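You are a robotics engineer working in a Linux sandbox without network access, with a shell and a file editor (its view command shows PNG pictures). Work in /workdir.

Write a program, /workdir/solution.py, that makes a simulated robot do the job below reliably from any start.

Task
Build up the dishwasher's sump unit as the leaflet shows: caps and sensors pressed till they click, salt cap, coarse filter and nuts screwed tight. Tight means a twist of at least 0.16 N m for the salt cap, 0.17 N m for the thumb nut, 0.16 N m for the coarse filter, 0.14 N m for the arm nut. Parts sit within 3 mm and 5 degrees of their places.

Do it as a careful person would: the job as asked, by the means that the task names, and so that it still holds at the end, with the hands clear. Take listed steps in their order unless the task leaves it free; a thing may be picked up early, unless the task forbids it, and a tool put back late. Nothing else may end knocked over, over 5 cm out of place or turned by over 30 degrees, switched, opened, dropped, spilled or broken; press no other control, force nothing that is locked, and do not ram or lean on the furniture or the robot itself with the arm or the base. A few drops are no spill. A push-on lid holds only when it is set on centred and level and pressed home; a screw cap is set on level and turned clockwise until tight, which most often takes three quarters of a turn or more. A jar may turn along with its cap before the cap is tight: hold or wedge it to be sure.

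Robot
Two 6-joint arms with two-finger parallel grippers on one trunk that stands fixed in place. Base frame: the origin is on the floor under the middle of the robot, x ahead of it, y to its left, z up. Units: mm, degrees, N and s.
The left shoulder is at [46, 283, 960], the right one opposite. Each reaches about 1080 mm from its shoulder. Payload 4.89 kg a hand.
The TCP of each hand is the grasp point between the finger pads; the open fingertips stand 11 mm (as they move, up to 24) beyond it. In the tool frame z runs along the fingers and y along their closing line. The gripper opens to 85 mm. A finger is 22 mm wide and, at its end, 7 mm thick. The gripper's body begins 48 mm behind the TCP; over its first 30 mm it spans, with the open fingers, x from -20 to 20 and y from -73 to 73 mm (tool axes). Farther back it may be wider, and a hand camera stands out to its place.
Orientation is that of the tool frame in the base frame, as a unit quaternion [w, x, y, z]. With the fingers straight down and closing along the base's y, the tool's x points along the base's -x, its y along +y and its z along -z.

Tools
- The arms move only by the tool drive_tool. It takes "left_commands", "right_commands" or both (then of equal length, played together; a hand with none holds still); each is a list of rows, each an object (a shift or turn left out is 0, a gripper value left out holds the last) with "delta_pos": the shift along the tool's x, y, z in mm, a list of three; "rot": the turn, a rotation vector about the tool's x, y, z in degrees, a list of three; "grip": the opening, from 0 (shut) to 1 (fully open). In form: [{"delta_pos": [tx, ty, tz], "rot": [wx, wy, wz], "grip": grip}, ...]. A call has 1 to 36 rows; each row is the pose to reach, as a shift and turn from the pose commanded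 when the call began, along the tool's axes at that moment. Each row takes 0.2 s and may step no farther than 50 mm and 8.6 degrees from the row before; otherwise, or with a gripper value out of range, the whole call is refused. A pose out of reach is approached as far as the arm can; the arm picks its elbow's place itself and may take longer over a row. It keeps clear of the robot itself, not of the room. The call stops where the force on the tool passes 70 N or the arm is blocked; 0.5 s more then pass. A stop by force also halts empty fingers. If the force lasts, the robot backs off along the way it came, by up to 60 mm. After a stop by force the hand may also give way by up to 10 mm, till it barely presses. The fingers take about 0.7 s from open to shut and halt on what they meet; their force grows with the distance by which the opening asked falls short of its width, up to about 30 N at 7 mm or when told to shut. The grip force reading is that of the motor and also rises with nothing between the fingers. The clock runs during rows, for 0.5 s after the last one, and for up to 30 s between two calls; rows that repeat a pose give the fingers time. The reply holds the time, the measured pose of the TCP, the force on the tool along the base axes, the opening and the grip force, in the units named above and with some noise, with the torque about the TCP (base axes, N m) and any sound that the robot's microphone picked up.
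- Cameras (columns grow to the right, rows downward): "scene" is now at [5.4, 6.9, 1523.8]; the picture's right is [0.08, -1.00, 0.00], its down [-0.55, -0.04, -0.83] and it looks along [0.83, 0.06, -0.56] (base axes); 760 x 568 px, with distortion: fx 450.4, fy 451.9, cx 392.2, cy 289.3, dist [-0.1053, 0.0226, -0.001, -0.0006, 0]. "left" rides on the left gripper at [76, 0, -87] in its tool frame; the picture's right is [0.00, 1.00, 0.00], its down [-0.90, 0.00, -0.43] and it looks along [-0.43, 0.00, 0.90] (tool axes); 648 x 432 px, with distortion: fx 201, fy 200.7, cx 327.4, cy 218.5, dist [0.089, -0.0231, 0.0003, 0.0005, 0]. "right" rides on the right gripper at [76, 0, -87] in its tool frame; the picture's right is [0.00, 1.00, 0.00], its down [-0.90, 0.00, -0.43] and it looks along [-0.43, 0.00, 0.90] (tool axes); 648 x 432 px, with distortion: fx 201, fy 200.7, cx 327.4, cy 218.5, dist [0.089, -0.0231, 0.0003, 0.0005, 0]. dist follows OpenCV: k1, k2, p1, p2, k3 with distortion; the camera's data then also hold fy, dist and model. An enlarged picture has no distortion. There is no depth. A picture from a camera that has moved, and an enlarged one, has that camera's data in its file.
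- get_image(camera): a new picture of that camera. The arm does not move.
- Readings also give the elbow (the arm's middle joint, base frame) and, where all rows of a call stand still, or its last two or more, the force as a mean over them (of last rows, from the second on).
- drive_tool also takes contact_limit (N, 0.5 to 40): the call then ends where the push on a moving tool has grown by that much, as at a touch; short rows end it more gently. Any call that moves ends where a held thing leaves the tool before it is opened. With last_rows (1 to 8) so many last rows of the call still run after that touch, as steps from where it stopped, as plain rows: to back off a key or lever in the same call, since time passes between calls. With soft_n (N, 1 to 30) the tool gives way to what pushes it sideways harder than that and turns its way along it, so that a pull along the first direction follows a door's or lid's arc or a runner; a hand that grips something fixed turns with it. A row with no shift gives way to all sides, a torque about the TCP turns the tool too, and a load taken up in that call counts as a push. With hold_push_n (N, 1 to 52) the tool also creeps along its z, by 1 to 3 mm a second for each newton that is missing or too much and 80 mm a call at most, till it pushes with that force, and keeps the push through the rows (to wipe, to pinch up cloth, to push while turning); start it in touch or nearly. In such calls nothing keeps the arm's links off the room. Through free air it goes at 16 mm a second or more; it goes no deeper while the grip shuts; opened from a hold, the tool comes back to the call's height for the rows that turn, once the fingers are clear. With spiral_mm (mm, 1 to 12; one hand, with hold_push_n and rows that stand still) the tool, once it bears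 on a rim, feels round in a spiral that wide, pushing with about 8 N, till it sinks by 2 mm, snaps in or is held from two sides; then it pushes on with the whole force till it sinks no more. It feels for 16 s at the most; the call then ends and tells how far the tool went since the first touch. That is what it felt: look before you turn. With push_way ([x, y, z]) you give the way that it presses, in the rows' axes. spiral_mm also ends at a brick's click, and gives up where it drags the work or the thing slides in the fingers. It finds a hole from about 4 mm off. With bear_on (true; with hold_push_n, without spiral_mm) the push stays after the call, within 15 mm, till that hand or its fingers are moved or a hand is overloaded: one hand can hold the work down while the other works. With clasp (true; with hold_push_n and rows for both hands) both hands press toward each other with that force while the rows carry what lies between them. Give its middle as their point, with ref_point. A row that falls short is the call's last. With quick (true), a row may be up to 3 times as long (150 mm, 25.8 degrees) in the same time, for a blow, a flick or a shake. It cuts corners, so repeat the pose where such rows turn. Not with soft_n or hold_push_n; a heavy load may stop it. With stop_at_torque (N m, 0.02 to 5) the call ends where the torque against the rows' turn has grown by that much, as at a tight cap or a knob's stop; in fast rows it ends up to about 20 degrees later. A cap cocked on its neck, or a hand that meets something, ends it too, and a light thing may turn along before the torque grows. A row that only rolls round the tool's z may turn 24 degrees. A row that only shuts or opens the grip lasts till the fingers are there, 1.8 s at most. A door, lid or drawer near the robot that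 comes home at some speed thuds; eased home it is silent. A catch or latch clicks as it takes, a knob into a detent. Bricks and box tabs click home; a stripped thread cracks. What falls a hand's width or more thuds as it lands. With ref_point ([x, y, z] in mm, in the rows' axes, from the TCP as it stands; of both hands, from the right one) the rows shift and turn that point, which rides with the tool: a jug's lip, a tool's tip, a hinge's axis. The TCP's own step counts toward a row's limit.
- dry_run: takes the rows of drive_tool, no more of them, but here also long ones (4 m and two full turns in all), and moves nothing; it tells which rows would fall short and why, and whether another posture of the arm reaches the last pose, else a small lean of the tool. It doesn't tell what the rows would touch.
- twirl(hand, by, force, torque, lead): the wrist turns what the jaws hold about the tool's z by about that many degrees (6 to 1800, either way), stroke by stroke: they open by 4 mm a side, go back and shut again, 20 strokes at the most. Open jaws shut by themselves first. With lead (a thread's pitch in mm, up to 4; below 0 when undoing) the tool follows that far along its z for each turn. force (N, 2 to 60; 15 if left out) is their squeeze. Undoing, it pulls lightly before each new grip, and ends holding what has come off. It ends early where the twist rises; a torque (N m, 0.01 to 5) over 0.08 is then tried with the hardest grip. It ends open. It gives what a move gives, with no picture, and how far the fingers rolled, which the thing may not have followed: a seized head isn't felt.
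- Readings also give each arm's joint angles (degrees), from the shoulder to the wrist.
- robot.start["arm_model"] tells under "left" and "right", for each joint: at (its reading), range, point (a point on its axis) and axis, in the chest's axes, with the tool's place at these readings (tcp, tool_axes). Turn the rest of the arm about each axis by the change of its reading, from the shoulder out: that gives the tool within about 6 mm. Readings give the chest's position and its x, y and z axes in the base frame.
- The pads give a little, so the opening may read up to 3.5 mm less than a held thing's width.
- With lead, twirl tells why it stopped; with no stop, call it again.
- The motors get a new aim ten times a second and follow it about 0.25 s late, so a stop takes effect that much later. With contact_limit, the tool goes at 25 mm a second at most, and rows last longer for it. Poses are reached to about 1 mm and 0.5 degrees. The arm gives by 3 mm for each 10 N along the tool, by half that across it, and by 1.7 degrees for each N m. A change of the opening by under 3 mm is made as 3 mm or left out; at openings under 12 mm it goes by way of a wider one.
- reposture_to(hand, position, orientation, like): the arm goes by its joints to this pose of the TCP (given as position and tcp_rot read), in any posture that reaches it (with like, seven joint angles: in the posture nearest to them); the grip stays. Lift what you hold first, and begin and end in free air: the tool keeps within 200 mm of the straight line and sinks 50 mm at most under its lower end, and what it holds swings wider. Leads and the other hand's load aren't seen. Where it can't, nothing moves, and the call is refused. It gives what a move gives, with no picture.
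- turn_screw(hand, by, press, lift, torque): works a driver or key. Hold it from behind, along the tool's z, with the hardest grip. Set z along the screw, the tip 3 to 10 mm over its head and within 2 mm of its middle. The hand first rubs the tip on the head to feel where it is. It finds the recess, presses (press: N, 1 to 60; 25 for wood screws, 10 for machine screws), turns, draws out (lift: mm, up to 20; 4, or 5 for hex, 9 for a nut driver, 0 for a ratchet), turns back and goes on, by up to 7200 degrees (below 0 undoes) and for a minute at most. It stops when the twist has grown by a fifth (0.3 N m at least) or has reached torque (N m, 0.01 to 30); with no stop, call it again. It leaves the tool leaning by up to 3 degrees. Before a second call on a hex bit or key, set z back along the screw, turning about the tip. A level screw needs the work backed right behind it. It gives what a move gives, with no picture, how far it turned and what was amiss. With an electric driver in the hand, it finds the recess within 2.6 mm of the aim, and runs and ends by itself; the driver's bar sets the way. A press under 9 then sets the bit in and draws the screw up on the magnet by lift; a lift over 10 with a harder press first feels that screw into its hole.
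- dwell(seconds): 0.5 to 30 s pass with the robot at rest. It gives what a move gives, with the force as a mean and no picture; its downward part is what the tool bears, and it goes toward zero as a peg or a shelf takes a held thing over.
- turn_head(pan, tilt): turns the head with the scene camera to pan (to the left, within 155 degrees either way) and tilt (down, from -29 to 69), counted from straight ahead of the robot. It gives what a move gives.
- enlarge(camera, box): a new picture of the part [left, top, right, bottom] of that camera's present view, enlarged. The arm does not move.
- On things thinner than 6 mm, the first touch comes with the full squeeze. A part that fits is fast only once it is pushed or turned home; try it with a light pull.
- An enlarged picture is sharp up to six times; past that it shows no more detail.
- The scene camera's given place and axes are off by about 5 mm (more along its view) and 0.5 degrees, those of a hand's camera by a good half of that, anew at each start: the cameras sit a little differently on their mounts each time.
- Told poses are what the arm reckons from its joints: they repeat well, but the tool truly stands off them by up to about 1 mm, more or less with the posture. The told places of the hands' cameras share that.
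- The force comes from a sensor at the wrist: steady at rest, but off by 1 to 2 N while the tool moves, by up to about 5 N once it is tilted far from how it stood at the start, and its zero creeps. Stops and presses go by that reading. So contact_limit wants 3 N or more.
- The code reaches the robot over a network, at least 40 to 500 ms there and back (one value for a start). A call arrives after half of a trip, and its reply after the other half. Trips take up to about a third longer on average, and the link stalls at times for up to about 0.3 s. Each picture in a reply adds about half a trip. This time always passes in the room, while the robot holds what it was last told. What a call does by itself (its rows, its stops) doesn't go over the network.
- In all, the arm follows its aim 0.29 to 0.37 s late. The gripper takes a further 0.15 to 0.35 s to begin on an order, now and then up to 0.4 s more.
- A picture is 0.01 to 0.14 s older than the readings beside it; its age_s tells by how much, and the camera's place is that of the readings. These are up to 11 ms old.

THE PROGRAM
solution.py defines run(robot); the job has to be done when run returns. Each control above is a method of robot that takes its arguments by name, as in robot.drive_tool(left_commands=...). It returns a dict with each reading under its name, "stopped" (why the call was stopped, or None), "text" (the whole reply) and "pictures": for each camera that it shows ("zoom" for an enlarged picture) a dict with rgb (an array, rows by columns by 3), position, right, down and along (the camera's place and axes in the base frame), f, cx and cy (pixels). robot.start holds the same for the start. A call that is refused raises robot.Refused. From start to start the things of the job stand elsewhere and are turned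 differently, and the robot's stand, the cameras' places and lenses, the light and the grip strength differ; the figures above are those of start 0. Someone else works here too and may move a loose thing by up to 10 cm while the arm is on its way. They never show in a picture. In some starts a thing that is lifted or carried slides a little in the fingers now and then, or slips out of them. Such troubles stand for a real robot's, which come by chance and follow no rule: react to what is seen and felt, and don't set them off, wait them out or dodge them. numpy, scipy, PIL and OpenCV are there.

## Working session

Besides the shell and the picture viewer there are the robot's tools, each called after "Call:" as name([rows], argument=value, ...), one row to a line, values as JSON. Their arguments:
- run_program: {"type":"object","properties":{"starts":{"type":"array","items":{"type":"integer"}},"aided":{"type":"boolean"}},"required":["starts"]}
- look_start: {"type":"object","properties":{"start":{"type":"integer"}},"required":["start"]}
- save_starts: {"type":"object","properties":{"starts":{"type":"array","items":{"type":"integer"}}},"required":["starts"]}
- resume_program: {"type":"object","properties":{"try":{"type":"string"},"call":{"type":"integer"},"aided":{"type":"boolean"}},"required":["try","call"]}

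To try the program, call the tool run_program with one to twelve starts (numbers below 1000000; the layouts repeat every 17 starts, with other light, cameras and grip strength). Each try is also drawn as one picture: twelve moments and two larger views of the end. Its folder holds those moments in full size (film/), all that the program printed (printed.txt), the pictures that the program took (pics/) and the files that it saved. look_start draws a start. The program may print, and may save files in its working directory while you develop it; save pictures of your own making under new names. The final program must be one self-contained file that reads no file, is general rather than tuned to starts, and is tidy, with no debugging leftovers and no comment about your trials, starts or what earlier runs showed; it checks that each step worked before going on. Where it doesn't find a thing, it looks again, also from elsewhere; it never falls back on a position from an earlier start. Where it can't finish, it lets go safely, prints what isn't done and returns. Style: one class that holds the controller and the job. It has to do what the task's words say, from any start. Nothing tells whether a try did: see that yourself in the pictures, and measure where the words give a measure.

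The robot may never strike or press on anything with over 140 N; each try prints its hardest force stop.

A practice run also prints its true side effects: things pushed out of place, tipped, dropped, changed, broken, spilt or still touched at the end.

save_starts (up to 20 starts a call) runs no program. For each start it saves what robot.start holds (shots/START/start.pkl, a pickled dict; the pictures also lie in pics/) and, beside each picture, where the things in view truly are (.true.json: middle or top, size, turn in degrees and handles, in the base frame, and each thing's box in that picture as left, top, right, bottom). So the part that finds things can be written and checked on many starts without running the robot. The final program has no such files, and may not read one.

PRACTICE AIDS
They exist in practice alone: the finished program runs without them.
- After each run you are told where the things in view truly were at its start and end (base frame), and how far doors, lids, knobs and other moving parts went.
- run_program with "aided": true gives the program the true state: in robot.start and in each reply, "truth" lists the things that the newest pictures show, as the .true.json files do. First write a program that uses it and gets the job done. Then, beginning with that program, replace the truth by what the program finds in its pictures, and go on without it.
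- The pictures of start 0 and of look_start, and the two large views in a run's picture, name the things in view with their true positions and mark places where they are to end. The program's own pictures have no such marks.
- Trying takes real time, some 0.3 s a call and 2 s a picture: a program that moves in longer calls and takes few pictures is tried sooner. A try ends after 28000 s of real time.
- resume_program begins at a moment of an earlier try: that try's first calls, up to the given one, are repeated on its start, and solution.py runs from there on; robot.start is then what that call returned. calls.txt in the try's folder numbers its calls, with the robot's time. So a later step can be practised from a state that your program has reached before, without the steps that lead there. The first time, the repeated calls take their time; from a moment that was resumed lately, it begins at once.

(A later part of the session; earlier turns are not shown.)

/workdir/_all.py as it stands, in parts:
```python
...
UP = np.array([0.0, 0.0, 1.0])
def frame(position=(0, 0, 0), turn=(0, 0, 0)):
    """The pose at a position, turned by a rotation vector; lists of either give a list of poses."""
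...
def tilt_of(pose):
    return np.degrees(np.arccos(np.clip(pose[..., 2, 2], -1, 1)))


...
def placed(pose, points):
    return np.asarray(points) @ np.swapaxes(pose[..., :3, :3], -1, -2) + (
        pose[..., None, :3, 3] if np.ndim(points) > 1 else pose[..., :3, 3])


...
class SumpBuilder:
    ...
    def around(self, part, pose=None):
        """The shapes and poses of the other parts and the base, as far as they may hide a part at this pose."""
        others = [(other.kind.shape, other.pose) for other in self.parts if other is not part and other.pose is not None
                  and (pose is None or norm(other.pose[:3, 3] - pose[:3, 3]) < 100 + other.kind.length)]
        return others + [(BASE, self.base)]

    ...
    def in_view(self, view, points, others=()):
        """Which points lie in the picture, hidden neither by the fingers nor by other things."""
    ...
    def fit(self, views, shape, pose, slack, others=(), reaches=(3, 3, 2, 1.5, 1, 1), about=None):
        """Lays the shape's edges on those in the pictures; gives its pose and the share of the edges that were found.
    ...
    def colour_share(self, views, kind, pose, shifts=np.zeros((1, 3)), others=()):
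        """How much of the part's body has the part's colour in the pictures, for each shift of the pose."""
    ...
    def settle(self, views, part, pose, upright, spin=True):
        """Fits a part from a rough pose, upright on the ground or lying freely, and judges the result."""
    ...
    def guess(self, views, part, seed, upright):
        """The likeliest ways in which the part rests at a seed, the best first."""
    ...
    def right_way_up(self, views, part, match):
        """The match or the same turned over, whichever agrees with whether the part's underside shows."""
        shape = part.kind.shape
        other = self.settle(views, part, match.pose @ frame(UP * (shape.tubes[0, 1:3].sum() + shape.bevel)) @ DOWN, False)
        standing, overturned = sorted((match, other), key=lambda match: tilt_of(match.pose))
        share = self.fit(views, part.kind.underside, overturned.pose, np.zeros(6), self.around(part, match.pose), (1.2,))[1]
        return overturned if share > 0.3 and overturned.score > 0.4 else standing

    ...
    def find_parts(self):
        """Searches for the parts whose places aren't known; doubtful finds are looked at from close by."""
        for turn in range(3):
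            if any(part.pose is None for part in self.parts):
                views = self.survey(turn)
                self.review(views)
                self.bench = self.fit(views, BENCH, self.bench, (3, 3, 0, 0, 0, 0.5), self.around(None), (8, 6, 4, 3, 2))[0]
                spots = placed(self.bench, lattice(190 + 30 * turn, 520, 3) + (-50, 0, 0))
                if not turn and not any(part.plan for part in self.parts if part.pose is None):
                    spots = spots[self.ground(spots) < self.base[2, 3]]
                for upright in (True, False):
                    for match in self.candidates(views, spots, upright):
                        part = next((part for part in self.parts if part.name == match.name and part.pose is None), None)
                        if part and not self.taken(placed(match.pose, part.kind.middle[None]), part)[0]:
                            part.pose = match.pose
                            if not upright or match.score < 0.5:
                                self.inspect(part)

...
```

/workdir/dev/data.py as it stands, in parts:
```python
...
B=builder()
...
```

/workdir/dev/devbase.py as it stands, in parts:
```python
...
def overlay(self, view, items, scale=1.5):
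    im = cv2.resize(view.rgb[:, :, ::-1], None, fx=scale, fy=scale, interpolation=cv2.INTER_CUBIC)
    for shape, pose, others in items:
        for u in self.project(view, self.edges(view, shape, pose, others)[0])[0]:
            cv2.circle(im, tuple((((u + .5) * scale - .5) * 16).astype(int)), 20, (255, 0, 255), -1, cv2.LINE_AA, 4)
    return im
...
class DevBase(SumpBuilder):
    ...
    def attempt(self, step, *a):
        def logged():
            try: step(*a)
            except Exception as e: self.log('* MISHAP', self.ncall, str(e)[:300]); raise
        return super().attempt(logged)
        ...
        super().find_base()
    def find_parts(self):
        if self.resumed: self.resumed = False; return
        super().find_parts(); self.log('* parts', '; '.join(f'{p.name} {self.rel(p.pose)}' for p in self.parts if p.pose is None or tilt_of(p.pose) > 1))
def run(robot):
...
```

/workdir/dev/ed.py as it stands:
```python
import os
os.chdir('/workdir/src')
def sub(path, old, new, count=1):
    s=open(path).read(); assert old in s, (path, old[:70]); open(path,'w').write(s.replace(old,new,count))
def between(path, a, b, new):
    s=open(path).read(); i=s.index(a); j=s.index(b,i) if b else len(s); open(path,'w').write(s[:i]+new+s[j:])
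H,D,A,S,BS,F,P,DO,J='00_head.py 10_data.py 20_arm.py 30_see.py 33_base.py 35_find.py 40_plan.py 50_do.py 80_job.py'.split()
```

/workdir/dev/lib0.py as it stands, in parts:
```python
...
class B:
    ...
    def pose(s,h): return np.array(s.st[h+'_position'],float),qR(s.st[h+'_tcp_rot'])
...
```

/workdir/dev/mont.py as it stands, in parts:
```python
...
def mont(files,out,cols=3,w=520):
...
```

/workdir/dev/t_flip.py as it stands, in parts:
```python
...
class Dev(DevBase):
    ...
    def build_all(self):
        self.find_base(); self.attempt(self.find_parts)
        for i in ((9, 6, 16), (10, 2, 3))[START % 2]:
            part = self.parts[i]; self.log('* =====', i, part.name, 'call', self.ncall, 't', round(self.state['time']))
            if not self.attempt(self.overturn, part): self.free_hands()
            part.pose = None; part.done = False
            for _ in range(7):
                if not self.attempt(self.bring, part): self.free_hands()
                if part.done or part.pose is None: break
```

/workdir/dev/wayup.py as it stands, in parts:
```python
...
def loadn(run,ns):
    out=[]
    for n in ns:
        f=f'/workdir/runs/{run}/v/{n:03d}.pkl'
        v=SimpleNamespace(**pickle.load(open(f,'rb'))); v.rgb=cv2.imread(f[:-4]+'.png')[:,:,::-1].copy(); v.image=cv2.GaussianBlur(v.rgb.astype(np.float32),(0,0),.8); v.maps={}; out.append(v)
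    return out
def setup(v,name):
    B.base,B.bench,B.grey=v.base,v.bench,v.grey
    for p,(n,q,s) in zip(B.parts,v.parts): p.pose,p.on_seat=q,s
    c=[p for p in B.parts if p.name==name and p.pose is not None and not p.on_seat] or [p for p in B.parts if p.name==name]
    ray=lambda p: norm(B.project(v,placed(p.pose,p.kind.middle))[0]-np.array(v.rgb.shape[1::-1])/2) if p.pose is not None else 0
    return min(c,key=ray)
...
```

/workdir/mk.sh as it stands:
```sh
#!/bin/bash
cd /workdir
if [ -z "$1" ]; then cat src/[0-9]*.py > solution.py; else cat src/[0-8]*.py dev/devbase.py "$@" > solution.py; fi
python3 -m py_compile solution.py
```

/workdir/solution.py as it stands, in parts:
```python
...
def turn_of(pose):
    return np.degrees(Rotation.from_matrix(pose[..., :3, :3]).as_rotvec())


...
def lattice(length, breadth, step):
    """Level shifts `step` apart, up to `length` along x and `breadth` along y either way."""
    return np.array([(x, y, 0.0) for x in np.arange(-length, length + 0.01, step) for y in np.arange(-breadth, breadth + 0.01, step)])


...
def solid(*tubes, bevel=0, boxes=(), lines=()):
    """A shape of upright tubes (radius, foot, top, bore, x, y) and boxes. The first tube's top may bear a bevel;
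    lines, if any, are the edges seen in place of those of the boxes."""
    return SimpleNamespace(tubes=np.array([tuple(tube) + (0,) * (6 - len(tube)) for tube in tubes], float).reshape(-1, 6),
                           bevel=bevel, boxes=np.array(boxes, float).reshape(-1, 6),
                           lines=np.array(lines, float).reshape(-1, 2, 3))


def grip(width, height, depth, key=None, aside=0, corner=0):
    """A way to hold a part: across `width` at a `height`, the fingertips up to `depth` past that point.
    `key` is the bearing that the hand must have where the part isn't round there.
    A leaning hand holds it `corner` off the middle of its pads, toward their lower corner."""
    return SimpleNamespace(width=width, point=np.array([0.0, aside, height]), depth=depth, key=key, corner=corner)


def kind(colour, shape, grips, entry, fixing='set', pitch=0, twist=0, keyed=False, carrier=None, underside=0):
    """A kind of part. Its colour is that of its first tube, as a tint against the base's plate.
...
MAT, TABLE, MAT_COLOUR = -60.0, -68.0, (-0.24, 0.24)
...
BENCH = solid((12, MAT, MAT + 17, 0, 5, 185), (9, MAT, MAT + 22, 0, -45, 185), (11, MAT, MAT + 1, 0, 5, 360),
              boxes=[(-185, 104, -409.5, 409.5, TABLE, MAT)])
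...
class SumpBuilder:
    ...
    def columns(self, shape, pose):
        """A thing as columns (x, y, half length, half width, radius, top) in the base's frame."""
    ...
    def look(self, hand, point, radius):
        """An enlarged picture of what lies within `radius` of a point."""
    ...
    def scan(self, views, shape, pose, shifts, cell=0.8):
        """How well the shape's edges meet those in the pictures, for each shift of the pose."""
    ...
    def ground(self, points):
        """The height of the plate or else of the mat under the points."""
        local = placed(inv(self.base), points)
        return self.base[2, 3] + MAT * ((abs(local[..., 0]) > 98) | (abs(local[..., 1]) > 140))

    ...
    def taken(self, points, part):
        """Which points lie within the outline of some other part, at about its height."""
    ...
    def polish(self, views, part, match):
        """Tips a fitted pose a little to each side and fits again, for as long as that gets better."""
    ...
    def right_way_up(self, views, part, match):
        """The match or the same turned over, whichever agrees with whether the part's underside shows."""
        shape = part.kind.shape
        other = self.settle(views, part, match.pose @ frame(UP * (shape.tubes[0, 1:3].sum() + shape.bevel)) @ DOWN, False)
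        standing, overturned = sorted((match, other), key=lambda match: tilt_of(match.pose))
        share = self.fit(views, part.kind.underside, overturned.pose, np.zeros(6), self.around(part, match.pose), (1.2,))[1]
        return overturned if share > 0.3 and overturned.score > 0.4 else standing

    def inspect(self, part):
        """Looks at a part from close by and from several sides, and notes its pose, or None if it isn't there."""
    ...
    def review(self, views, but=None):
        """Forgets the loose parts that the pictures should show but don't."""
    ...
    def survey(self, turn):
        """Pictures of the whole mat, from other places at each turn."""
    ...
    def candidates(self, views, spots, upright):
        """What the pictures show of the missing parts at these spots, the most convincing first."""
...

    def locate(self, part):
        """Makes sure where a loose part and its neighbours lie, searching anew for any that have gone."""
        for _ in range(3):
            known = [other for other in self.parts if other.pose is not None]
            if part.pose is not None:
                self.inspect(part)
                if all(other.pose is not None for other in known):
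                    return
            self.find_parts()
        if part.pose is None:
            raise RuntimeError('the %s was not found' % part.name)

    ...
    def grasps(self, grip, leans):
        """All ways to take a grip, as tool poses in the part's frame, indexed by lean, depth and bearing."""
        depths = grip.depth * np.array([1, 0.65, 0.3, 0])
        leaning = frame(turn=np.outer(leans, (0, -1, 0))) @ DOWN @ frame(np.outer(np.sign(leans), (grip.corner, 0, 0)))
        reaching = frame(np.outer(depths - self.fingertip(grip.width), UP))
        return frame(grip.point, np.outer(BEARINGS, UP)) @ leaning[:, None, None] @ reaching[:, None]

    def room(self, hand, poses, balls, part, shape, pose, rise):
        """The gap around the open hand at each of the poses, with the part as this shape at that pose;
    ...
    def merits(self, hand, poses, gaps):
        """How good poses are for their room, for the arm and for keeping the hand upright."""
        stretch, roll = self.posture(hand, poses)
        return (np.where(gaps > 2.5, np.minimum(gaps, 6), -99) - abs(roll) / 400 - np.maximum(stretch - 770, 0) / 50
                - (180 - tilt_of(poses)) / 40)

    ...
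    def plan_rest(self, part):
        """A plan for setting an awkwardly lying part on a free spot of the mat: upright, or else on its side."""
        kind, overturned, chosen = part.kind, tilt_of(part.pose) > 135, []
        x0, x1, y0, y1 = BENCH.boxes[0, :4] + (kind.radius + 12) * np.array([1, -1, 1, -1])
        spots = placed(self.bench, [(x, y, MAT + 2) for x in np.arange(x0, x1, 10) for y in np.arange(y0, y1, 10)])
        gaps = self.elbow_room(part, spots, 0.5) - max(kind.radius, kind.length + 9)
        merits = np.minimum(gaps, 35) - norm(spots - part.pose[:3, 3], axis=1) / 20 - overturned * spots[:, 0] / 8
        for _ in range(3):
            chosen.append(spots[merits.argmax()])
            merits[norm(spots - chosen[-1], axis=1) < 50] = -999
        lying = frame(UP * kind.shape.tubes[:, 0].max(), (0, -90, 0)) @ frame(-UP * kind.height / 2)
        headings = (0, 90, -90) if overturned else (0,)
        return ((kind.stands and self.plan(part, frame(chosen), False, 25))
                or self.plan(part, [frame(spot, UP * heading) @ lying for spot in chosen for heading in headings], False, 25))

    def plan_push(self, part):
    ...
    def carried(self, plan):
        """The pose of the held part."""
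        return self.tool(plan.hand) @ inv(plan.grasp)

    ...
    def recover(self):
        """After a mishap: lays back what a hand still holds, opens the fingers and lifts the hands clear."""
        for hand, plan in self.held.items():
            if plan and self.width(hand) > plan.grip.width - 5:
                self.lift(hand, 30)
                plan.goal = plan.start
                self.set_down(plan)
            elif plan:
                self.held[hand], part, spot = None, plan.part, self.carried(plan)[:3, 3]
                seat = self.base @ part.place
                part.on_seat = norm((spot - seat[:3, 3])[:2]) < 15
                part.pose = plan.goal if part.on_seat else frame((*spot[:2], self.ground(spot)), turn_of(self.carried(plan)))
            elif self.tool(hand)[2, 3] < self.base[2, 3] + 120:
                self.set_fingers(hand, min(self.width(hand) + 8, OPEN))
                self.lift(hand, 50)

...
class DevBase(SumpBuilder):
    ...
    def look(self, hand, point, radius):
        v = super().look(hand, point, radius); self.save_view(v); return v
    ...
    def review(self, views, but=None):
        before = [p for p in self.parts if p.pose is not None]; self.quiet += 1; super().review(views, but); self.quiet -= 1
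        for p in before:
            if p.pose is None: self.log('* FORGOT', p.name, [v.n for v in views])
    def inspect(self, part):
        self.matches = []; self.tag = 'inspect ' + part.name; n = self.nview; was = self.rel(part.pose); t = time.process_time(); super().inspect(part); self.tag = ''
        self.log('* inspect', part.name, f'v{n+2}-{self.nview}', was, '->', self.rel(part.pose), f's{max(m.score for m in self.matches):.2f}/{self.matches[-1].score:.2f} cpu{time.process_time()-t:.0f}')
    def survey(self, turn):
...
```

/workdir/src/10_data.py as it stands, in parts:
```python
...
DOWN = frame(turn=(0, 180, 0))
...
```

Call:
run_program(starts=[1000,1001,1002,1005])

```text
start 1000: the program ran to its end; ended at 917 s after 472 calls; force stops 0; side effects: none; picture: runs/019_start1000/film.png
truly, at the start (base frame, mm): check valve middle [911.0, -138.0, 760.0], turned -103.0 degrees; float middle [894.0, 230.0, 757.0], turned 38.0 degrees; diverter disc middle [647.0, 337.0, 755.0], turned -177.0 degrees; diverter cover middle [911.0, 299.0, 789.0], turned 95.0 degrees; fine filter middle [750.0, -150.0, 777.0], turned -90.0 degrees; steel screen middle [665.0, -332.0, 754.0], turned 28.0 degrees; bearing ring middle [785.0, 465.0, 750.0], turned -44.0 degrees; spray arm middle [675.0, 50.0, 756.0], turned -90.0 degrees; valve cap middle [678.0, -160.0, 757.0], turned -170.0 degrees; soil sensor middle [835.0, 235.0, 765.0], turned -90.0 degrees; heat probe middle [748.0, 218.0, 757.0], turned 89.0 degrees; float dome middle [670.0, 250.0, 764.0], turned -90.0 degrees; salt cap middle [891.0, -359.0, 758.0], turned 100.0 degrees; thumb nut middle [721.0, 400.0, 755.0], turned -61.0 degrees; thumb nut middle [916.0, 411.0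, 755.0], turned 121.0 degrees; coarse filter middle [905.0, -250.0, 778.0], turned 144.0 degrees
truly, at the end (base frame, mm): check valve middle [911.0, -138.0, 760.0], turned -103.0 degrees; float middle [894.0, 230.0, 757.0], turned 38.0 degrees; diverter disc middle [647.0, 337.0, 755.0], turned -177.0 degrees; diverter cover middle [911.0, 299.0, 789.0], turned 95.0 degrees; fine filter middle [750.0, -150.0, 777.0], turned -90.0 degrees; steel screen middle [665.0, -332.0, 754.0], turned 28.0 degrees; bearing ring middle [785.0, 465.0, 750.0], turned -44.0 degrees; spray arm middle [675.0, 50.0, 756.0], turned -90.0 degrees; valve cap middle [678.0, -160.0, 757.0], turned -170.0 degrees; soil sensor middle [835.0, 235.0, 765.0], turned -90.0 degrees; heat probe middle [749.0, 220.0, 757.0], turned 66.0 degrees; float dome middle [670.0, 250.0, 764.0], turned -90.0 degrees; salt cap middle [782.0, -314.0, 758.0], turned -98.0 degrees; thumb nut middle [721.0, 400.0, 755.0], turned -61.0 degrees; thumb nut middle [748.0, 333.0, 755.0], turned 23.0 degrees; coarse filter middle [905.0, -250.0, 778.0], turned 144.0 degrees
Trouble: the left hand stopped short: stopped in row 6 (left hand): the held thing left the tool; the commanded pose is now the measured one.
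Not done: float, check valve, float dome, valve cap, heat probe, soil sensor, diverter disc, diverter cover, thumb nut, fine filter, steel screen, coarse filter, bearing ring, spray arm.

start 1001: the program ran to its end; ended at 547 s after 330 calls; force stops 0; side effects: none; picture: runs/019_start1001/film.png
truly, at the start (base frame, mm): check valve middle [965.0, -224.0, 760.0], turned 133.0 degrees; float middle [782.0, 187.0, 757.0], turned -90.0 degrees; diverter disc middle [741.0, 286.0, 755.0], turned -28.0 degrees; diverter cover middle [887.0, 283.0, 789.0], turned -91.0 degrees; fine filter middle [800.0, -200.0, 777.0], turned -90.0 degrees; steel screen middle [754.0, -357.0, 754.0], turned 3.0 degrees; bearing ring middle [693.0, 353.0, 751.0], turned 3.0 degrees; spray arm middle [725.0, 0.0, 756.0], turned -90.0 degrees; valve cap middle [725.0, -185.0, 757.0], turned -90.0 degrees; soil sensor middle [885.0, 185.0, 765.0], turned -90.0 degrees; heat probe middle [835.0, 185.0, 768.0], turned -90.0 degrees; float dome middle [720.0, 200.0, 764.0], turned -90.0 degrees; salt cap middle [966.0, -291.0, 758.0], turned 133.0 degrees; thumb nut middle [833.0, 392.0, 755.0], turned 145.0 degrees; thumb nut middle [730.0, 420.0, 750.0], turned 108.0 degrees; coarse filter middle [704.0, -262.0, 778.0], turned -1.0 degrees
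truly, at the end (base frame, mm): check valve middle [965.0, -224.0, 760.0], turned 133.0 degrees; float middle [782.0, 187.0, 757.0], turned -90.0 degrees; diverter disc middle [741.0, 286.0, 755.0], turned -28.0 degrees; diverter cover middle [887.0, 283.0, 789.0], turned -91.0 degrees; fine filter middle [800.0, -200.0, 777.0], turned -90.0 degrees; steel screen middle [754.0, -357.0, 754.0], turned 3.0 degrees; bearing ring middle [693.0, 353.0, 751.0], turned 3.0 degrees; spray arm middle [725.0, 0.0, 756.0], turned -90.0 degrees; valve cap middle [725.0, -185.0, 757.0], turned -90.0 degrees; soil sensor middle [885.0, 185.0, 765.0], turned -90.0 degrees; heat probe middle [835.0, 185.0, 768.0], turned -90.0 degrees; float dome middle [728.0, 214.0, 764.0], turned 89.0 degrees; salt cap middle [966.0, -291.0, 758.0], turned 133.0 degrees; thumb nut middle [833.0, 392.0, 755.0], turned 145.0 degrees; thumb nut middle [759.0, 384.0, 755.0], turned -129.0 degrees; coarse filter middle [704.0, -262.0, 778.0], turned -1.0 degrees

start 1002: the program ran to its end; ended at 383 s after 179 calls; force stops 0; side effects: none; picture: runs/019_start1002/film.png
truly, at the start (base frame, mm): check valve middle [992.0, -38.0, 760.0], turned 120.0 degrees; float middle [832.0, 337.0, 757.0], turned -90.0 degrees; diverter disc middle [836.0, 411.0, 755.0], turned -161.0 degrees; diverter cover middle [950.0, 439.0, 789.0], turned -114.0 degrees; fine filter middle [850.0, -50.0, 777.0], turned -90.0 degrees; steel screen middle [820.0, -218.0, 754.0], turned -9.0 degrees; bearing ring middle [934.0, 537.0, 752.0], turned 82.0 degrees; spray arm middle [775.0, 150.0, 756.0], turned -90.0 degrees; valve cap middle [775.0, -35.0, 757.0], turned -90.0 degrees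; soil sensor middle [935.0, 335.0, 765.0], turned -90.0 degrees; heat probe middle [885.0, 335.0, 768.0], turned -90.0 degrees; float dome middle [754.0, 361.0, 764.0], turned 139.0 degrees; salt cap middle [953.0, -237.0, 758.0], turned -55.0 degrees; thumb nut middle [801.0, 575.0, 752.0], turned 4.0 degrees; thumb nut middle [825.0, 510.0, 755.0], turned -90.0 degrees; coarse filter middle [962.0, -136.0, 778.0], turned -172.0 degrees
truly, at the end (base frame, mm): check valve middle [992.0, -38.0, 760.0], turned 120.0 degrees; float middle [832.0, 337.0, 757.0], turned -90.0 degrees; diverter disc middle [836.0, 411.0, 755.0], turned -162.0 degrees; diverter cover middle [950.0, 439.0, 789.0], turned -114.0 degrees; fine filter middle [850.0, -50.0, 777.0], turned -90.0 degrees; steel screen middle [820.0, -218.0, 754.0], turned -9.0 degrees; bearing ring middle [934.0, 537.0, 752.0], turned 81.0 degrees; spray arm middle [775.0, 150.0, 756.0], turned -90.0 degrees; valve cap middle [775.0, -35.0, 757.0], turned -90.0 degrees; soil sensor middle [935.0, 335.0, 765.0], turned -90.0 degrees; heat probe middle [885.0, 335.0, 768.0], turned -90.0 degrees; float dome middle [754.0, 361.0, 764.0], turned 139.0 degrees; salt cap middle [953.0, -237.0, 758.0], turned -55.0 degrees; thumb nut middle [801.0, 575.0, 752.0], turned 4.0 degrees; thumb nut middle [840.0, 484.0, 755.0], turned 154.0 degrees; coarse filter middle [962.0, -136.0, 778.0], turned -172.0 degrees

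start 1005: the program ran to its end; ended at 848 s after 473 calls; force stops 0; side effects: none; picture: runs/019_start1005/film.png
truly, at the start (base frame, mm): check valve middle [821.0, -212.0, 760.0], turned 147.0 degrees; float middle [732.0, 187.0, 757.0], turned -90.0 degrees; diverter disc middle [678.0, 285.0, 755.0], turned -90.0 degrees; diverter cover middle [795.0, 275.0, 789.0], turned -90.0 degrees; fine filter middle [750.0, -200.0, 777.0], turned -90.0 degrees; steel screen middle [652.0, -319.0, 754.0], turned 11.0 degrees; bearing ring middle [835.0, 417.0, 749.0], turned 45.0 degrees; spray arm middle [675.0, 0.0, 756.0], turned -90.0 degrees; valve cap middle [684.0, -175.0, 757.0], turned -95.0 degrees; soil sensor middle [835.0, 185.0, 765.0], turned -90.0 degrees; heat probe middle [764.0, 175.0, 757.0], turned 172.0 degrees; float dome middle [907.0, 275.0, 764.0], turned 74.0 degrees; salt cap middle [787.0, -372.0, 758.0], turned -144.0 degrees; thumb nut middle [886.0, 385.0, 755.0], turned -32.0 degrees; thumb nut middle [778.0, 403.0, 755.0], turned 136.0 degrees; coarse filter middle [900.0, -301.0, 778.0], turned 58.0 degrees
truly, at the end (base frame, mm): check valve middle [821.0, -212.0, 760.0], turned 147.0 degrees; float middle [732.0, 187.0, 757.0], turned -90.0 degrees; diverter disc middle [678.0, 285.0, 755.0], turned -90.0 degrees; diverter cover middle [795.0, 275.0, 789.0], turned -90.0 degrees; fine filter middle [750.0, -200.0, 777.0], turned -90.0 degrees; steel screen middle [652.0, -319.0, 754.0], turned 11.0 degrees; bearing ring middle [835.0, 417.0, 749.0], turned 44.0 degrees; spray arm middle [675.0, 0.0, 756.0], turned -90.0 degrees; valve cap middle [795.0, -290.0, 757.0], turned -101.0 degrees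; soil sensor middle [835.0, 185.0, 765.0], turned -90.0 degrees; heat probe middle [764.0, 175.0, 757.0], turned 172.0 degrees; float dome middle [759.0, 372.0, 764.0], turned -77.0 degrees; salt cap middle [787.0, -372.0, 758.0], turned -144.0 degrees; thumb nut middle [886.0, 385.0, 755.0], turned -32.0 degrees; thumb nut middle [669.0, 353.0, 755.0], turned -32.0 degrees; coarse filter middle [900.0, -301.0, 778.0], turned 58.0 degrees
Not done: float, check valve, heat probe, soil sensor, salt cap, diverter disc, diverter cover, thumb nut, fine filter, steel screen, coarse filter, bearing ring, spray arm, arm nut.
```

```bash
cd /workdir; sed -i 's/^        elif w\[0\]==.survey.: out.append(f.S{w\[1\]}({w\[2\]}).)/&/' dev/brief.py; python3 dev/brief.py '019_*' | cut -c1-600
```

```text
## 019_start1000 grip 0 l0.82 r0.86 S0(v18-29) cand:sensor:49 nut:47 cpu8 i i cand:probe:41 cpu10 I(ring v37-39 t26.0 0.72) I(probe v41-43 t89.4 0.66) 
9 thumb nut #72 t129: i p(l24 L50 m2) v-3.2 I(nut v50-52 t87.8 0.55) p(r24 L140 m1) v0.2 OVERTURNED S0(v55-66) cand:nut:45 I(nut v68-69 t178.9 0.65) cand: I(nut v71-73 t179.8 0.70) p- p(l24 L130 m4) M:slip I(nut v77-79 NONE 0.00) S0(v80-91) cand: cand:nut:30 cpu17 I(nut v93-95 t89.6 0.65) I(nut v97-99 t89.6 0.65) p- p- I(nut v101-103 t89.8 0.64) p- p(l24 L90 m9) v-1.7 I(nut v107-109 t89.7 0.71) p(l24 L50 m6) v-2.6 i p(l24 L0 m11) v0.2 
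6 salt cap #249 t482: i p(r48 L50 m4) v-2.2 I(cap v123-125 t89.7 0.76) p(l48 L140 m5) v0.2 OVERTURNED S0(v128-139) cand: cand: I(cap v141-143 t179.8 0.80) p- p(r48 L140 m2) v-2.9 I(cap v147-149 t90.0 0.56) p(r48 L60 m7) v-2.2 i p(r48 L10 m11) v-0.3 
16 arm nut #360 t703: i p(l28 L40 m5) v-1.9 I(nut v163-165 t84.5 0.81) p(l28 L140 m3) v-1.0 OVERTURNED S0(v168-179) cand: cand: I(nut v181-183 t179.8 0.75) p- p(l28 L140 m2) v-3.3 I(nut v187-189 t85.0 0.81) p(l28 L40 m8) v-2.3 i p(l28 L0 m12) v-0.4 end t 917 undone 14
## 019_start1001 grip 0 l0.84 r0.83 S0(v18-29) cand:valve:49 cpu8 i i cand:ring:34 nut:27 ring:22 nut:20 cpu12 I(nut v37-39 t28.8 0.80) I(ring v41-43 t31.9 0.92) 
10 thumb nut #72 t108: I(nut v45-47 t28.8 0.79) I(nut v49-51 t28.9 0.79) p(l24 L20 m8) v-3.0 i p(l24 L50 m3) v-2.0 I(nut v60-62 t86.5 0.60) p(l24 L110 m0) v-2.2 OVERTURNED S0(v65-76) cand: cand:nut:24 nut:23 cpu13 I(nut v78-79 t179.4 0.74) I(nut v81-83 t179.5 0.74) p- p(l24 L130 m4) v-2.1 I(nut v87-89 t89.6 0.67) p(l24 L40 m7) v-4.4 i p(l24 L0 m12) v0.2 
2 float dome #213 t346: i p(l43 L50 m7) v-1.8 I(dome v103-105 t89.8 0.84) p(r43 L140 m5) v-0.9 OVERTURNED S0(v108-119) cand: cand: I(dome v121-122 t179.9 0.55) p- p(l43 L140 m4) v-2.0 I(dome v126-128 t90.1 0.82) p(l43 L40 m8) v-2.5 i p(l43 L0 m12) v0.2 
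3 valve cap #324 t537: i p- M:'NoneType' object has no attribute 'hand' M:'NoneType' object has no attribute 'hand' CRASH Traceback (most recent call last): end t 547 undone 15
## 019_start1002 grip 0 l0.84 r0.85 S0(v18-29) cand:cpu9 cand:nut:39 nut:37 cpu15 I(nut v31-33 t89.6 0.62) 
9 thumb nut #55 t119: i p(l24 L50 m2) v-3.1 I(nut v40-42 t88.9 0.59) p(l24 L130 m3) v-1.2 OVERTURNED S0(v45-56) cand: cand:cpu12 I(nut v58-60 t179.4 0.74) I(nut v62-64 t179.5 0.73) p- p(l24 L130 m4) v-3.3 I(nut v68-70 t89.7 0.67) p(l24 L40 m7) v-2.1 i p(l24 L20 m9) v-0.6 
6 salt cap #173 t370: i p- M:'NoneType' object has no attribute 'hand' M:'NoneType' object has no attribute 'hand' CRASH Traceback (most recent call last): end t 382 undone 16
## 019_start1005 grip 0 l0.86 r0.87 S0(v18-29) cand:cpu8 cand:ring:36 probe:34 ring:32 filter:32 nut:24 nut:24 filter:22 cpu37 I(ring v31-33 t23.5 0.75) i I(nut v38-40 t29.1 0.81) I(probe v42-44 t89.9 0.75) 
10 thumb nut #76 t139: i p(l24 L40 m5) v-1.4 I(nut v51-53 t88.7 0.61) p(r24 L130 m3) v-1.1 OVERTURNED S0(v56-67) cand: cand:nut:29 cpu15 I(nut v69-70 t179.1 0.75) I(nut v72-74 t179.5 0.76) p- p(l24 L130 m4) v-3.4 I(nut v78-80 t89.7 0.76) p(l24 L50 m6) v-3.2 i p(l24 L0 m12) v0.3 
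2 float dome #200 t373: i p(l43 L40 m7) v-1.9 I(dome v94-96 t89.9 0.85) p(r43 L140 m5) v-0.8 OVERTURNED S0(v99-110) cand: cand: I(dome v112-113 t179.8 0.61) p- p(l43 L130 m4) v-1.3 I(dome v117-119 t90.1 0.88) p(l43 L40 m8) v-2.1 i p(l43 L0 m12) v0.2 
3 valve cap #311 t577: i p(r35 L50 m4) v-0.7 I(cap v133-135 t87.4 0.87) p(l35 L140 m3) v-0.3 OVERTURNED S0(v138-149) cand: cand: I(cap v151-153 NONE 0.37) S0(v154-165) cand: cand: I(cap v167-169 NONE 0.35) S0(v170-181) cand: I(cap v183-185 t179.6 0.79) cand: p- p(r35 L140 m3) v-2.0 I(cap v189-191 t90.1 0.90) p(r35 L30 m8) v-1.1 i p(r35 L0 m12) v-0.2 end t 848 undone 14
```

```bash
cd /workdir; export OMP_NUM_THREADS=1; cat > /tmp/w9.py <<'E'
import sys; sys.path.insert(0,'/workdir/dev')
from wayup import *
rel=lambda p:f'{(inv(B.base)@p)[:3,3].round(1)} t{tilt_of(p):.0f}'
ims=[]
for a in (151,167,183):
    vs=loadn('019_start1005',range(a,a+3)); part=setup(vs[0],'valve cap'); k=part.kind
    m=B.settle(vs,part,part.pose,False,False); print(a,rel(part.pose),rel(m.pose),round(m.score,2))
    o=B.right_way_up(vs,part,m); print('  way',rel(o.pose),round(o.score,2))
    print('  guess',[(rel(g.pose),round(g.score,2)) for g in B.guess(vs,part,placed(m.pose,k.middle),False)[:3]])
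    t=B.settle(vs,part,part.pose@frame(UP*k.height)@DOWN if tilt_of(part.pose)<90 else part.pose,False); print('  true',rel(t.pose),round(t.score,2),B.colour_share(vs,k,t.pose),B.fit(vs,k.shape,t.pose,np.zeros(6),(),(1,))[1],[B.in_view(v,placed(t.pose,k.body),B.around(part,t.pose)).mean() for v in vs])
    if a!=167: ims+=[overlay(v,[(k.shape,t.pose)]) for v in vs]
mont(ims,'/tmp/m.png',3,420)
E
python3 /tmp/w9.py
```

```text
151 [-68.2 112.7   0. ] t0 [-68.3 114.   -1.9] t2 0.25
  way [-68.3 114.   -1.9] t2 0.25
  guess [('[-68.5 109.5  -9.7] t3', np.float64(0.28)), ('[-67.5 109.5   8.2] t179', np.float64(0.26)), ('[-68.5 112.2  -0.8] t17', np.float64(0.24))]
  true [-68.1 113.3  17.6] t179 0.2 [0.36] 0.27453080392148793 [np.float64(0.7222222222222222), np.float64(0.6666666666666666), np.float64(0.7777777777777778)]
167 [-68.1 112.6   0. ] t0 [-68.1 113.1  -1.3] t1 0.23
  way [-68.1 113.1  -1.3] t1 0.23
  guess [('[-67.2 109.6 -10.5] t5', np.float64(0.23)), ('[-68.9 113.   -3.6] t12', np.float64(0.21)), ('[-67.7 109.4   8.9] t179', np.float64(0.2))]
  true [-68.  112.8  17.9] t177 0.18 [0.34] 0.26074985663366945 [np.float64(0.7222222222222222), np.float64(0.6666666666666666), np.float64(0.7777777777777778)]
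183 [ -85.7 -302.   -60. ] t0 [ -84.8 -301.9  -59. ] t6 0.66
  way [ -85.6 -301.6  -40.1] t180 0.79
  guess [('[ -85.6 -301.6  -40.1] t180', np.float64(0.78)), ('[ -85.5 -300.9  -58.7] t6', np.float64(0.7)), ('[ -84.9 -302.   -59. ] t6', np.float64(0.67))]
  true [ -85.6 -301.6  -40.1] t180 0.79 [0.42] 0.8803877910070078 [np.float64(1.0), np.float64(1.0), np.float64(1.0)]
```

View /tmp/m.png

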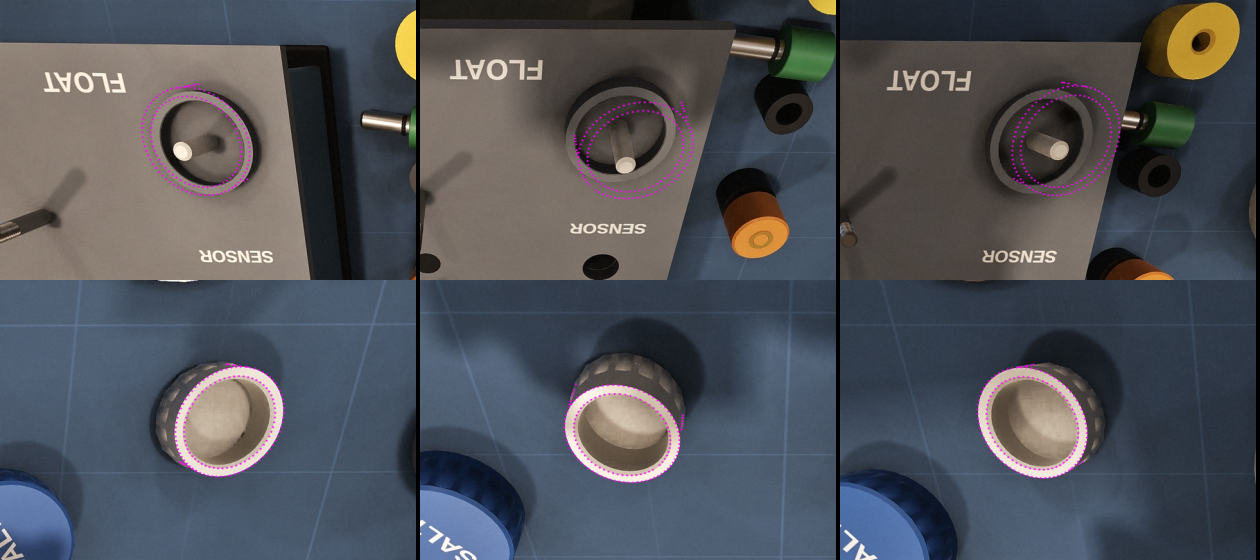

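```bash
cd /workdir; cat > /tmp/e.py <<'E'
exec(open('/workdir/dev/ed.py').read())
sub(F,'''    def find_parts(self):
        """Searches for the parts whose places aren't known; doubtful finds are looked at from close by."""''','''    def find_parts(self, sure=1.0):
        """Searches for the parts whose places aren't known; finds that score under `sure` are looked at from close by."""''')
sub(F,"match.score < 0.5:\n                                self.inspect","match.score < sure:\n                                self.inspect")
sub(J,"self.attempt(self.find_parts)","self.attempt(self.find_parts, 0.5)")
sub('../dev/devbase.py',"def find_parts(self):","def find_parts(self, *a):")
sub('../dev/devbase.py',"super().find_parts();","super().find_parts(*a);")
E
python3 /tmp/e.py; awk 'length>120{print FILENAME":"FNR": "length}' src/*.py | wc -l; awk 'length>120{print FILENAME":"FNR": "$0}' src/*.py | sed 's/src\///; s/: \+/: /'; python3 -m pyflakes --version; python3 -m pycodestyle --version
```

```text
43
00_head.py:49: return np.array([(x, y, 0.0) for x in np.arange(-length, length + 0.01, step) for y in np.arange(-breadth, breadth + 0.01, step)])
00_head.py:61: return SimpleNamespace(tubes=np.array([tuple(tube) + (0,) * (6 - len(tube)) for tube in tubes], float).reshape(-1, 6),
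10_data.py:15: body = np.column_stack([ring * np.cos(angles), ring * np.sin(angles), foot + (top - foot) * np.resize((0.3, 0.8), 18)])
10_data.py:20: colour=np.array(colour), shape=shape, grips=grips, entry=entry, fixing=fixing, pitch=pitch, twist=twist, keyed=keyed,
10_data.py:24: height=max(tubes[:, 2].max() + shape.bevel, shape.boxes[:, 5].max(initial=0)), stands=tubes[tubes[:, 1] < 2, 0].max() > 5)
10_data.py:54: 'diverter disc': kind((-0.57, 0, -0.3), solid((26, 0, 4), (8, 4, 15, 3.3), (5.3, 4, 4, 0, 0, 17), (5.3, 4, 4, 0, 0, -17)),
10_data.py:67: 'bearing ring': kind((0.85, -0.08, -0.4), solid((15, 0, 8.1, 9.3)), [grip(30, 4.5, 3)], 35, carrier='diverter cover'),
20_arm.py:84: """Plays the poses as rows. Tells whether a touch or twist that was asked for ended them; raises at any other stop."""
20_arm.py:91: rows = [{'delta_pos': step[:3, 3].tolist(), 'rot': turn.tolist()} for step, turn in zip(steps, turns[:count])]
20_arm.py:137: finger += [(x, *(joint + share * (crank - joint)), 5.2) for x in (-8.5, 0, 8.5) for share in np.linspace(0, 1, 6)]
20_arm.py:177: (x, y - 710, 300, 200, 0, TABLE + 45)] + self.columns(BASE, self.base) + self.columns(BENCH, self.bench)
20_arm.py:217: rise, fall = (self.within_reach(hand, frame(UP * max(height - pose[2, 3], 0)) @ pose) for pose in (start, goal))
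30_see.py:112: lines.append(np.array([(x + radius * np.cos(angle), y + radius * np.sin(angle), z) for z in (foot, top)]))
30_see.py:128: """For each edge point: how far off the picture's edge lies, how clear it is, and the way in which that counts."""
30_see.py:136: strips.append(cv2.remap(view.image, where.astype(np.float32), None, cv2.INTER_LINEAR, borderMode=cv2.BORDER_REPLICATE))
30_see.py:169: rows[:, :6] = np.hstack([ways @ about[:3, :3], np.cross(points - about[:3, 3], ways) @ about[:3, :3]])
33_base.py:34: """Finds how the hand's camera sits on its mount and what colour the plate has in it; tells whether that worked."""
33_base.py:87: base, score = self.fit([view], BASE, self.base, (3, 3, 0.5, 0.1, 0.1, 1), others, (8, 6, 4, 3, 2, 1.5, 1, 1), about)
33_base.py:95: found, score = self.fit([view], carrier.kind.shape, base @ carrier.place, (0.7, 0.7, 0, 0, 0, 0), others, (2, 1.5, 1))
35_find.py:5: """The picture at about `cell` mm a pixel near a point: its scale, its edges by direction, all edges, its colours."""
35_find.py:13: layers = [cv2.dilate(strength * np.maximum(np.cos(angle - k * np.pi / 6), 0) ** 3, np.ones((3, 3))) for k in range(12)]
35_find.py:146: return SimpleNamespace(name=part.name, pose=pose, score=share * trust, weight=(share * trust - 0.25) * count ** 0.5)
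35_find.py:158: scores = self.scan(views, kind.core, pose, shifts) * np.sqrt(self.colour_share(views, kind, pose, shifts))
35_find.py:161: return sorted((self.settle(views, part, pose, upright) for _, pose in found[:8]), key=lambda match: -match.weight)
35_find.py:177: other = self.settle(views, part, match.pose @ frame(UP * (shape.tubes[0, 1:3].sum() + shape.bevel)) @ DOWN, False)
35_find.py:179: share = self.fit(views, part.kind.underside, overturned.pose, np.zeros(6), self.around(part, match.pose), (1.2,))[1]
35_find.py:195: found = [match] + self.guess(views, part, placed(match.pose, kind.middle) if match.score > 0.3 else middle, False)[:3]
35_find.py:235: return sorted((match for match in found if match.score > (0.4 if upright else 0.2)), key=lambda match: -match.score)
35_find.py:238: """Searches for the parts whose places aren't known; finds that score under `sure` are looked at from close by."""
35_find.py:243: self.bench = self.fit(views, BENCH, self.bench, (3, 3, 0, 0, 0, 0.5), self.around(None), (8, 6, 4, 3, 2))[0]
35_find.py:249: part = next((part for part in self.parts if part.name == match.name and part.pose is None), None)
40_plan.py:40: putting = self.merits(hand, puts, self.room(hand, puts, balls, part, kind.shape if keyed else kind.core, goal, rise))
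40_plan.py:46: best = SimpleNamespace(hand=hand, part=part, grip=grip, grasp=grasp, merit=total.max(), start=part.pose,
40_plan.py:71: or self.plan(part, [frame(spot, UP * heading) @ lying for spot in chosen for heading in headings], False, 25))
40_plan.py:93: best = SimpleNamespace(hand=hand, opening=opening, merit=merits.max(), poses=line[[0, -1]] @ poses[merits.argmax()])
40_plan.py:113: best = SimpleNamespace(hand=hand, part=part, grip=grip, grasp=grasps[lean, depth, start], merit=merit,
50_do.py:44: slid, better = self.fit([view], kind.shape, still, (3, 0.5, 3, 0.3, 8, spin), (), (6, 5, 4, 3, 2, 1.5, 1, 1), about)
50_do.py:113: plan = self.plan(part, [seat, seat @ frame(turn=UP * 180)][:1 + part.kind.keyed], part.kind.keyed, part.kind.entry + 10)
50_do.py:148: poses = frame([(*seat[:2, 3], max(start[2, 3], seat[2, 3])) for start in (seat, part.pose)], UP * yaw_of(part.pose))
50_do.py:180: """Turns the held part clockwise along its thread; tells whether a twist stopped it, and by how much it turned."""
50_do.py:203: """Shuts the fingers and turns on in small steps; tells the greatest twist reached and by how much the hand turned."""
50_do.py:240: stopped, more = self.turn(plan, max(plan.stroke - sweep, 1), step, 0.7, stop_at_torque=0.14 + plan.lean / 300)
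80_job.py:14: part.pose = plan.goal if part.on_seat else frame((*spot[:2], self.ground(spot)), turn_of(self.carried(plan)))
python3.13: No module named pyflakes
python3.13: No module named pycodestyle
```

```bash
cd /workdir; cp -r src /tmp/src_before; cat > /tmp/e.py <<'E'
exec(open('/workdir/dev/ed.py').read())
def wrap(path, head, tail, indent):
    sub(path, head + ' ' + tail, head + '\n' + ' ' * indent + tail)
wrap(H,'for x in np.arange(-length, length + 0.01, step)','for y in',21)
sub(H,'''    return SimpleNamespace(tubes=np.array([tuple(tube) + (0,) * (6 - len(tube)) for tube in tubes], float).reshape(-1, 6),
                           bevel=bevel, boxes=np.array(boxes, float).reshape(-1, 6),
                           lines=np.array(lines, float).reshape(-1, 2, 3))
''','''    tubes = np.array([tuple(tube) + (0,) * (6 - len(tube)) for tube in tubes], float).reshape(-1, 6)
    return SimpleNamespace(tubes=tubes, bevel=bevel, boxes=np.array(boxes, float).reshape(-1, 6),
                           lines=np.array(lines, float).reshape(-1, 2, 3))
''')
wrap(D,'ring * np.sin(angles),','foot +',28)
between(D,'''        colour=np.array(colour), shape=shape''','''

BASE = ''','''        colour=np.array(colour), shape=shape, grips=grips, entry=entry, fixing=fixing, pitch=pitch, twist=twist,
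        keyed=keyed, carrier=carrier, underside=underside and solid((underside, tubes[1, 1], tubes[1, 1])),
        core=solid(*[tube for tube in tubes if not tube[4:].any()], bevel=shape.bevel),
        body=body, middle=body.mean(0), limbs=np.reshape(limbs, (-1, 3)), radius=radius, length=length,
        height=max(tubes[:, 2].max() + shape.bevel, shape.boxes[:, 5].max(initial=0)),
        round=not length, stands=tubes[tubes[:, 1] < 2, 0].max() > 5)
''')
wrap(D,"'diverter disc': kind((-0.57, 0, -0.3),",'solid(',26)
wrap(D,"solid((15, 0, 8.1, 9.3)),",'[grip(30',25)
sub(D,"6.5}\n","6.5}\n") 
open(D,'a').write('\n') if not open(D).read().endswith('\n\n') else None
sub(A,'"""Plays the poses as rows. Tells whether a touch or twist that was asked for ended them; raises at any other stop."""','"""Plays the poses as rows. Tells whether a touch or twist that was asked for ended them; other stops raise."""')
wrap(A,"'rot': turn.tolist()}",'for step',20)
wrap(A,"(crank - joint)), 5.2)",'for x in',19)
sub(A,'''(x, y - 710, 300, 200, 0, TABLE + 45)] + self.columns(BASE, self.base) + self.columns(BENCH, self.bench)
''','''(x, y - 710, 300, 200, 0, TABLE + 45)]
        found += self.columns(BASE, self.base) + self.columns(BENCH, self.bench)
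''')
wrap(A,"max(height - pose[2, 3], 0)) @ pose)",'for pose in (start',26)
sub(S,'''                    lines.append(np.array([(x + radius * np.cos(angle), y + radius * np.sin(angle), z) for z in (foot, top)]))
''','''                    side = (x + radius * np.cos(angle), y + radius * np.sin(angle))
                    lines.append(np.array([(*side, foot), (*side, top)]))
''')
sub(S,'how clear it is, and the way in which that counts.','how clear it is, and along which way.')
wrap(S,"None, cv2.INTER_LINEAR,",'borderMode',36)
sub(S,'''                    rows[:, :6] = np.hstack([ways @ about[:3, :3], np.cross(points - about[:3, 3], ways) @ about[:3, :3]])
''','''                    rows[:, :3] = ways @ about[:3, :3]
                    rows[:, 3:6] = np.cross(points - about[:3, 3], ways) @ about[:3, :3]
''')
sub(BS,"and what colour the plate has in it; tells whether that worked.","and the plate's colour in it; tells whether that worked.")
wrap(BS,"(3, 3, 0.5, 0.1, 0.1, 1), others,",'(8, 6',31)
wrap(BS,"(0.7, 0.7, 0, 0, 0, 0),",'others, (2',40)
sub(F,"its scale, its edges by direction, all edges, its colours.","scale, edges by direction, all edges, colours.")
wrap(F,"np.ones((3, 3)))",'for k in range(12)',22)
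sub(F,'''        return SimpleNamespace(name=part.name, pose=pose, score=share * trust, weight=(share * trust - 0.25) * count ** 0.5)
''','''        score = share * trust
        return SimpleNamespace(name=part.name, pose=pose, score=score, weight=(score - 0.25) * count ** 0.5)
''')
sub(F,'''                scores = self.scan(views, kind.core, pose, shifts) * np.sqrt(self.colour_share(views, kind, pose, shifts))
''','''                scores = self.scan(views, kind.core, pose, shifts) * self.colour_share(views, kind, pose, shifts) ** 0.5
''')
sub(F,'''        return sorted((self.settle(views, part, pose, upright) for _, pose in found[:8]), key=lambda match: -match.weight)
''','''        matches = [self.settle(views, part, pose, upright) for _, pose in found[:8]]
        return sorted(matches, key=lambda match: -match.weight)
''')
between(F,'''        shape = part.kind.shape
        other''','''        return overturned if''','''        kind, others = part.kind, self.around(part, match.pose)
        over = frame(UP * (kind.shape.tubes[0, 1:3].sum() + kind.shape.bevel)) @ DOWN
        standing, overturned = sorted((match, self.settle(views, part, match.pose @ over, False)),
                                      key=lambda match: tilt_of(match.pose))
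        share = self.fit(views, kind.underside, overturned.pose, np.zeros(6), others, (1.2,))[1]
''')
sub(F,'''            found = [match] + self.guess(views, part, placed(match.pose, kind.middle) if match.score > 0.3 else middle, False)[:3]
            match = max((self.polish(views, part, match) if match.score > 0.15 else match for match in found),
''','''            seed = placed(match.pose, kind.middle) if match.score > 0.3 else middle
            matches = [match] + self.guess(views, part, seed, False)[:3]
            match = max((self.polish(views, part, match) if match.score > 0.15 else match for match in matches),
''')
sub(F,'''        return sorted((match for match in found if match.score > (0.4 if upright else 0.2)), key=lambda match: -match.score)
''','''        least = 0.4 if upright else 0.2
        return sorted((match for match in found if match.score > least), key=lambda match: -match.score)
''')
between(F,'    def find_parts(','    def locate(','''    def find_parts(self, sure=1.0):
        """Searches for the parts whose places aren't known; finds that score under `sure` get a close look."""
        for turn in range(3):
            if all(part.pose is not None for part in self.parts):
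                return
            views = self.survey(turn)
            self.review(views)
            self.bench = self.fit(views, BENCH, self.bench, (3, 3, 0, 0, 0, 0.5), self.around(None), (8, 6, 4, 3, 2))[0]
            spots = placed(self.bench, lattice(190 + 30 * turn, 520, 3) + (-50, 0, 0))
            if not turn and not any(part.plan for part in self.parts if part.pose is None):
                spots = spots[self.ground(spots) < self.base[2, 3]]
            for upright in (True, False):
                for match in self.candidates(views, spots, upright):
                    part = next((part for part in self.parts if part.name == match.name and part.pose is None), None)
                    if part and not self.taken(placed(match.pose, part.kind.middle[None]), part)[0]:
                        part.pose = match.pose
                        if not upright or match.score < sure:
                            self.inspect(part)

''')
sub(P,'''                putting = self.merits(hand, puts, self.room(hand, puts, balls, part, kind.shape if keyed else kind.core, goal, rise))
''','''                gaps = self.room(hand, puts, balls, part, kind.shape if keyed else kind.core, goal, rise)
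                putting = self.merits(hand, puts, gaps)
''')
sub(P,'''merit=total.max(), start=part.pose,
                                           opening=grip.width + play,
''','''merit=total.max(),
                                           start=part.pose, opening=grip.width + play,
''')
sub(P,'''        headings = (0, 90, -90) if overturned else (0,)
        return ((kind.stands and self.plan(part, frame(chosen), False, 25))
                or self.plan(part, [frame(spot, UP * heading) @ lying for spot in chosen for heading in headings], False, 25))
''','''        headings = (0, 90, -90) if overturned else (0,)
        sideways = [frame(spot, UP * heading) @ lying for spot in chosen for heading in headings]
        return (kind.stands and self.plan(part, frame(chosen), False, 25)) or self.plan(part, sideways, False, 25)
''')
wrap(P,"merit=merits.max(),",'poses=line',43)
sub(P,'''grasp=grasps[lean, depth, start], merit=merit,
                                           opening=grip.width + 8, stroke=10 * length, lean=abs(leans[lean]))''','''grasp=grasps[lean, depth, start],
                                           merit=merit, opening=grip.width + 8, stroke=10 * length,
                                           lean=abs(leans[lean]))''')
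wrap(DO,"(3, 0.5, 3, 0.3, 8, spin), (),",'(6, 5',32)
sub(DO,'''            plan = self.plan(part, [seat, seat @ frame(turn=UP * 180)][:1 + part.kind.keyed], part.kind.keyed, part.kind.entry + 10)
''','''            goals = [seat, seat @ frame(turn=UP * 180)] if part.kind.keyed else [seat]
            plan = self.plan(part, goals, part.kind.keyed, part.kind.entry + 10)
''')
wrap(DO,"for start in (seat, part.pose)],",'UP * yaw_of',30)
sub(DO,"tells whether a twist stopped it, and by how much it turned.","tells whether a twist stopped it, and how far it went.")
sub(DO,"tells the greatest twist reached and by how much the hand turned.","tells the greatest twist reached and the angle turned.")
wrap(DO,"step, 0.7,",'stop_at_torque',38)
sub(J,'''                self.held[hand], part, spot = None, plan.part, self.carried(plan)[:3, 3]
                seat = self.base @ part.place
                part.on_seat = norm((spot - seat[:3, 3])[:2]) < 15
                part.pose = plan.goal if part.on_seat else frame((*spot[:2], self.ground(spot)), turn_of(self.carried(plan)))
''','''                self.held[hand], part, fallen = None, plan.part, self.carried(plan)
                fallen[2, 3] = self.ground(fallen[:3, 3])
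                part.on_seat = norm((fallen - self.base @ part.place)[:2, 3]) < 15
                part.pose = plan.goal if part.on_seat else fallen
''')
E
python3 /tmp/e.py; ./mk.sh; awk 'length>120{print FILENAME":"FNR": "$0}' solution.py; grep -n -B3 '^class\|^def run' solution.py; wc -l solution.py
```

```text
163-TILTS = (0, 15, 30, 45, 60, 75, 90, 105, 180)
164-OPEN, STRETCH, ROLL, GLARE = 85.0, 805.0, 168.0, 5.45
165-
166:class SumpBuilder:
--
1397-        undone = [part.name for part in self.parts if not part.done]
1398-        print('Not done: %s.' % ', '.join(undone) if undone else 'The sump unit is built.')
1399-
1400:def run(robot):
1401 solution.py
```

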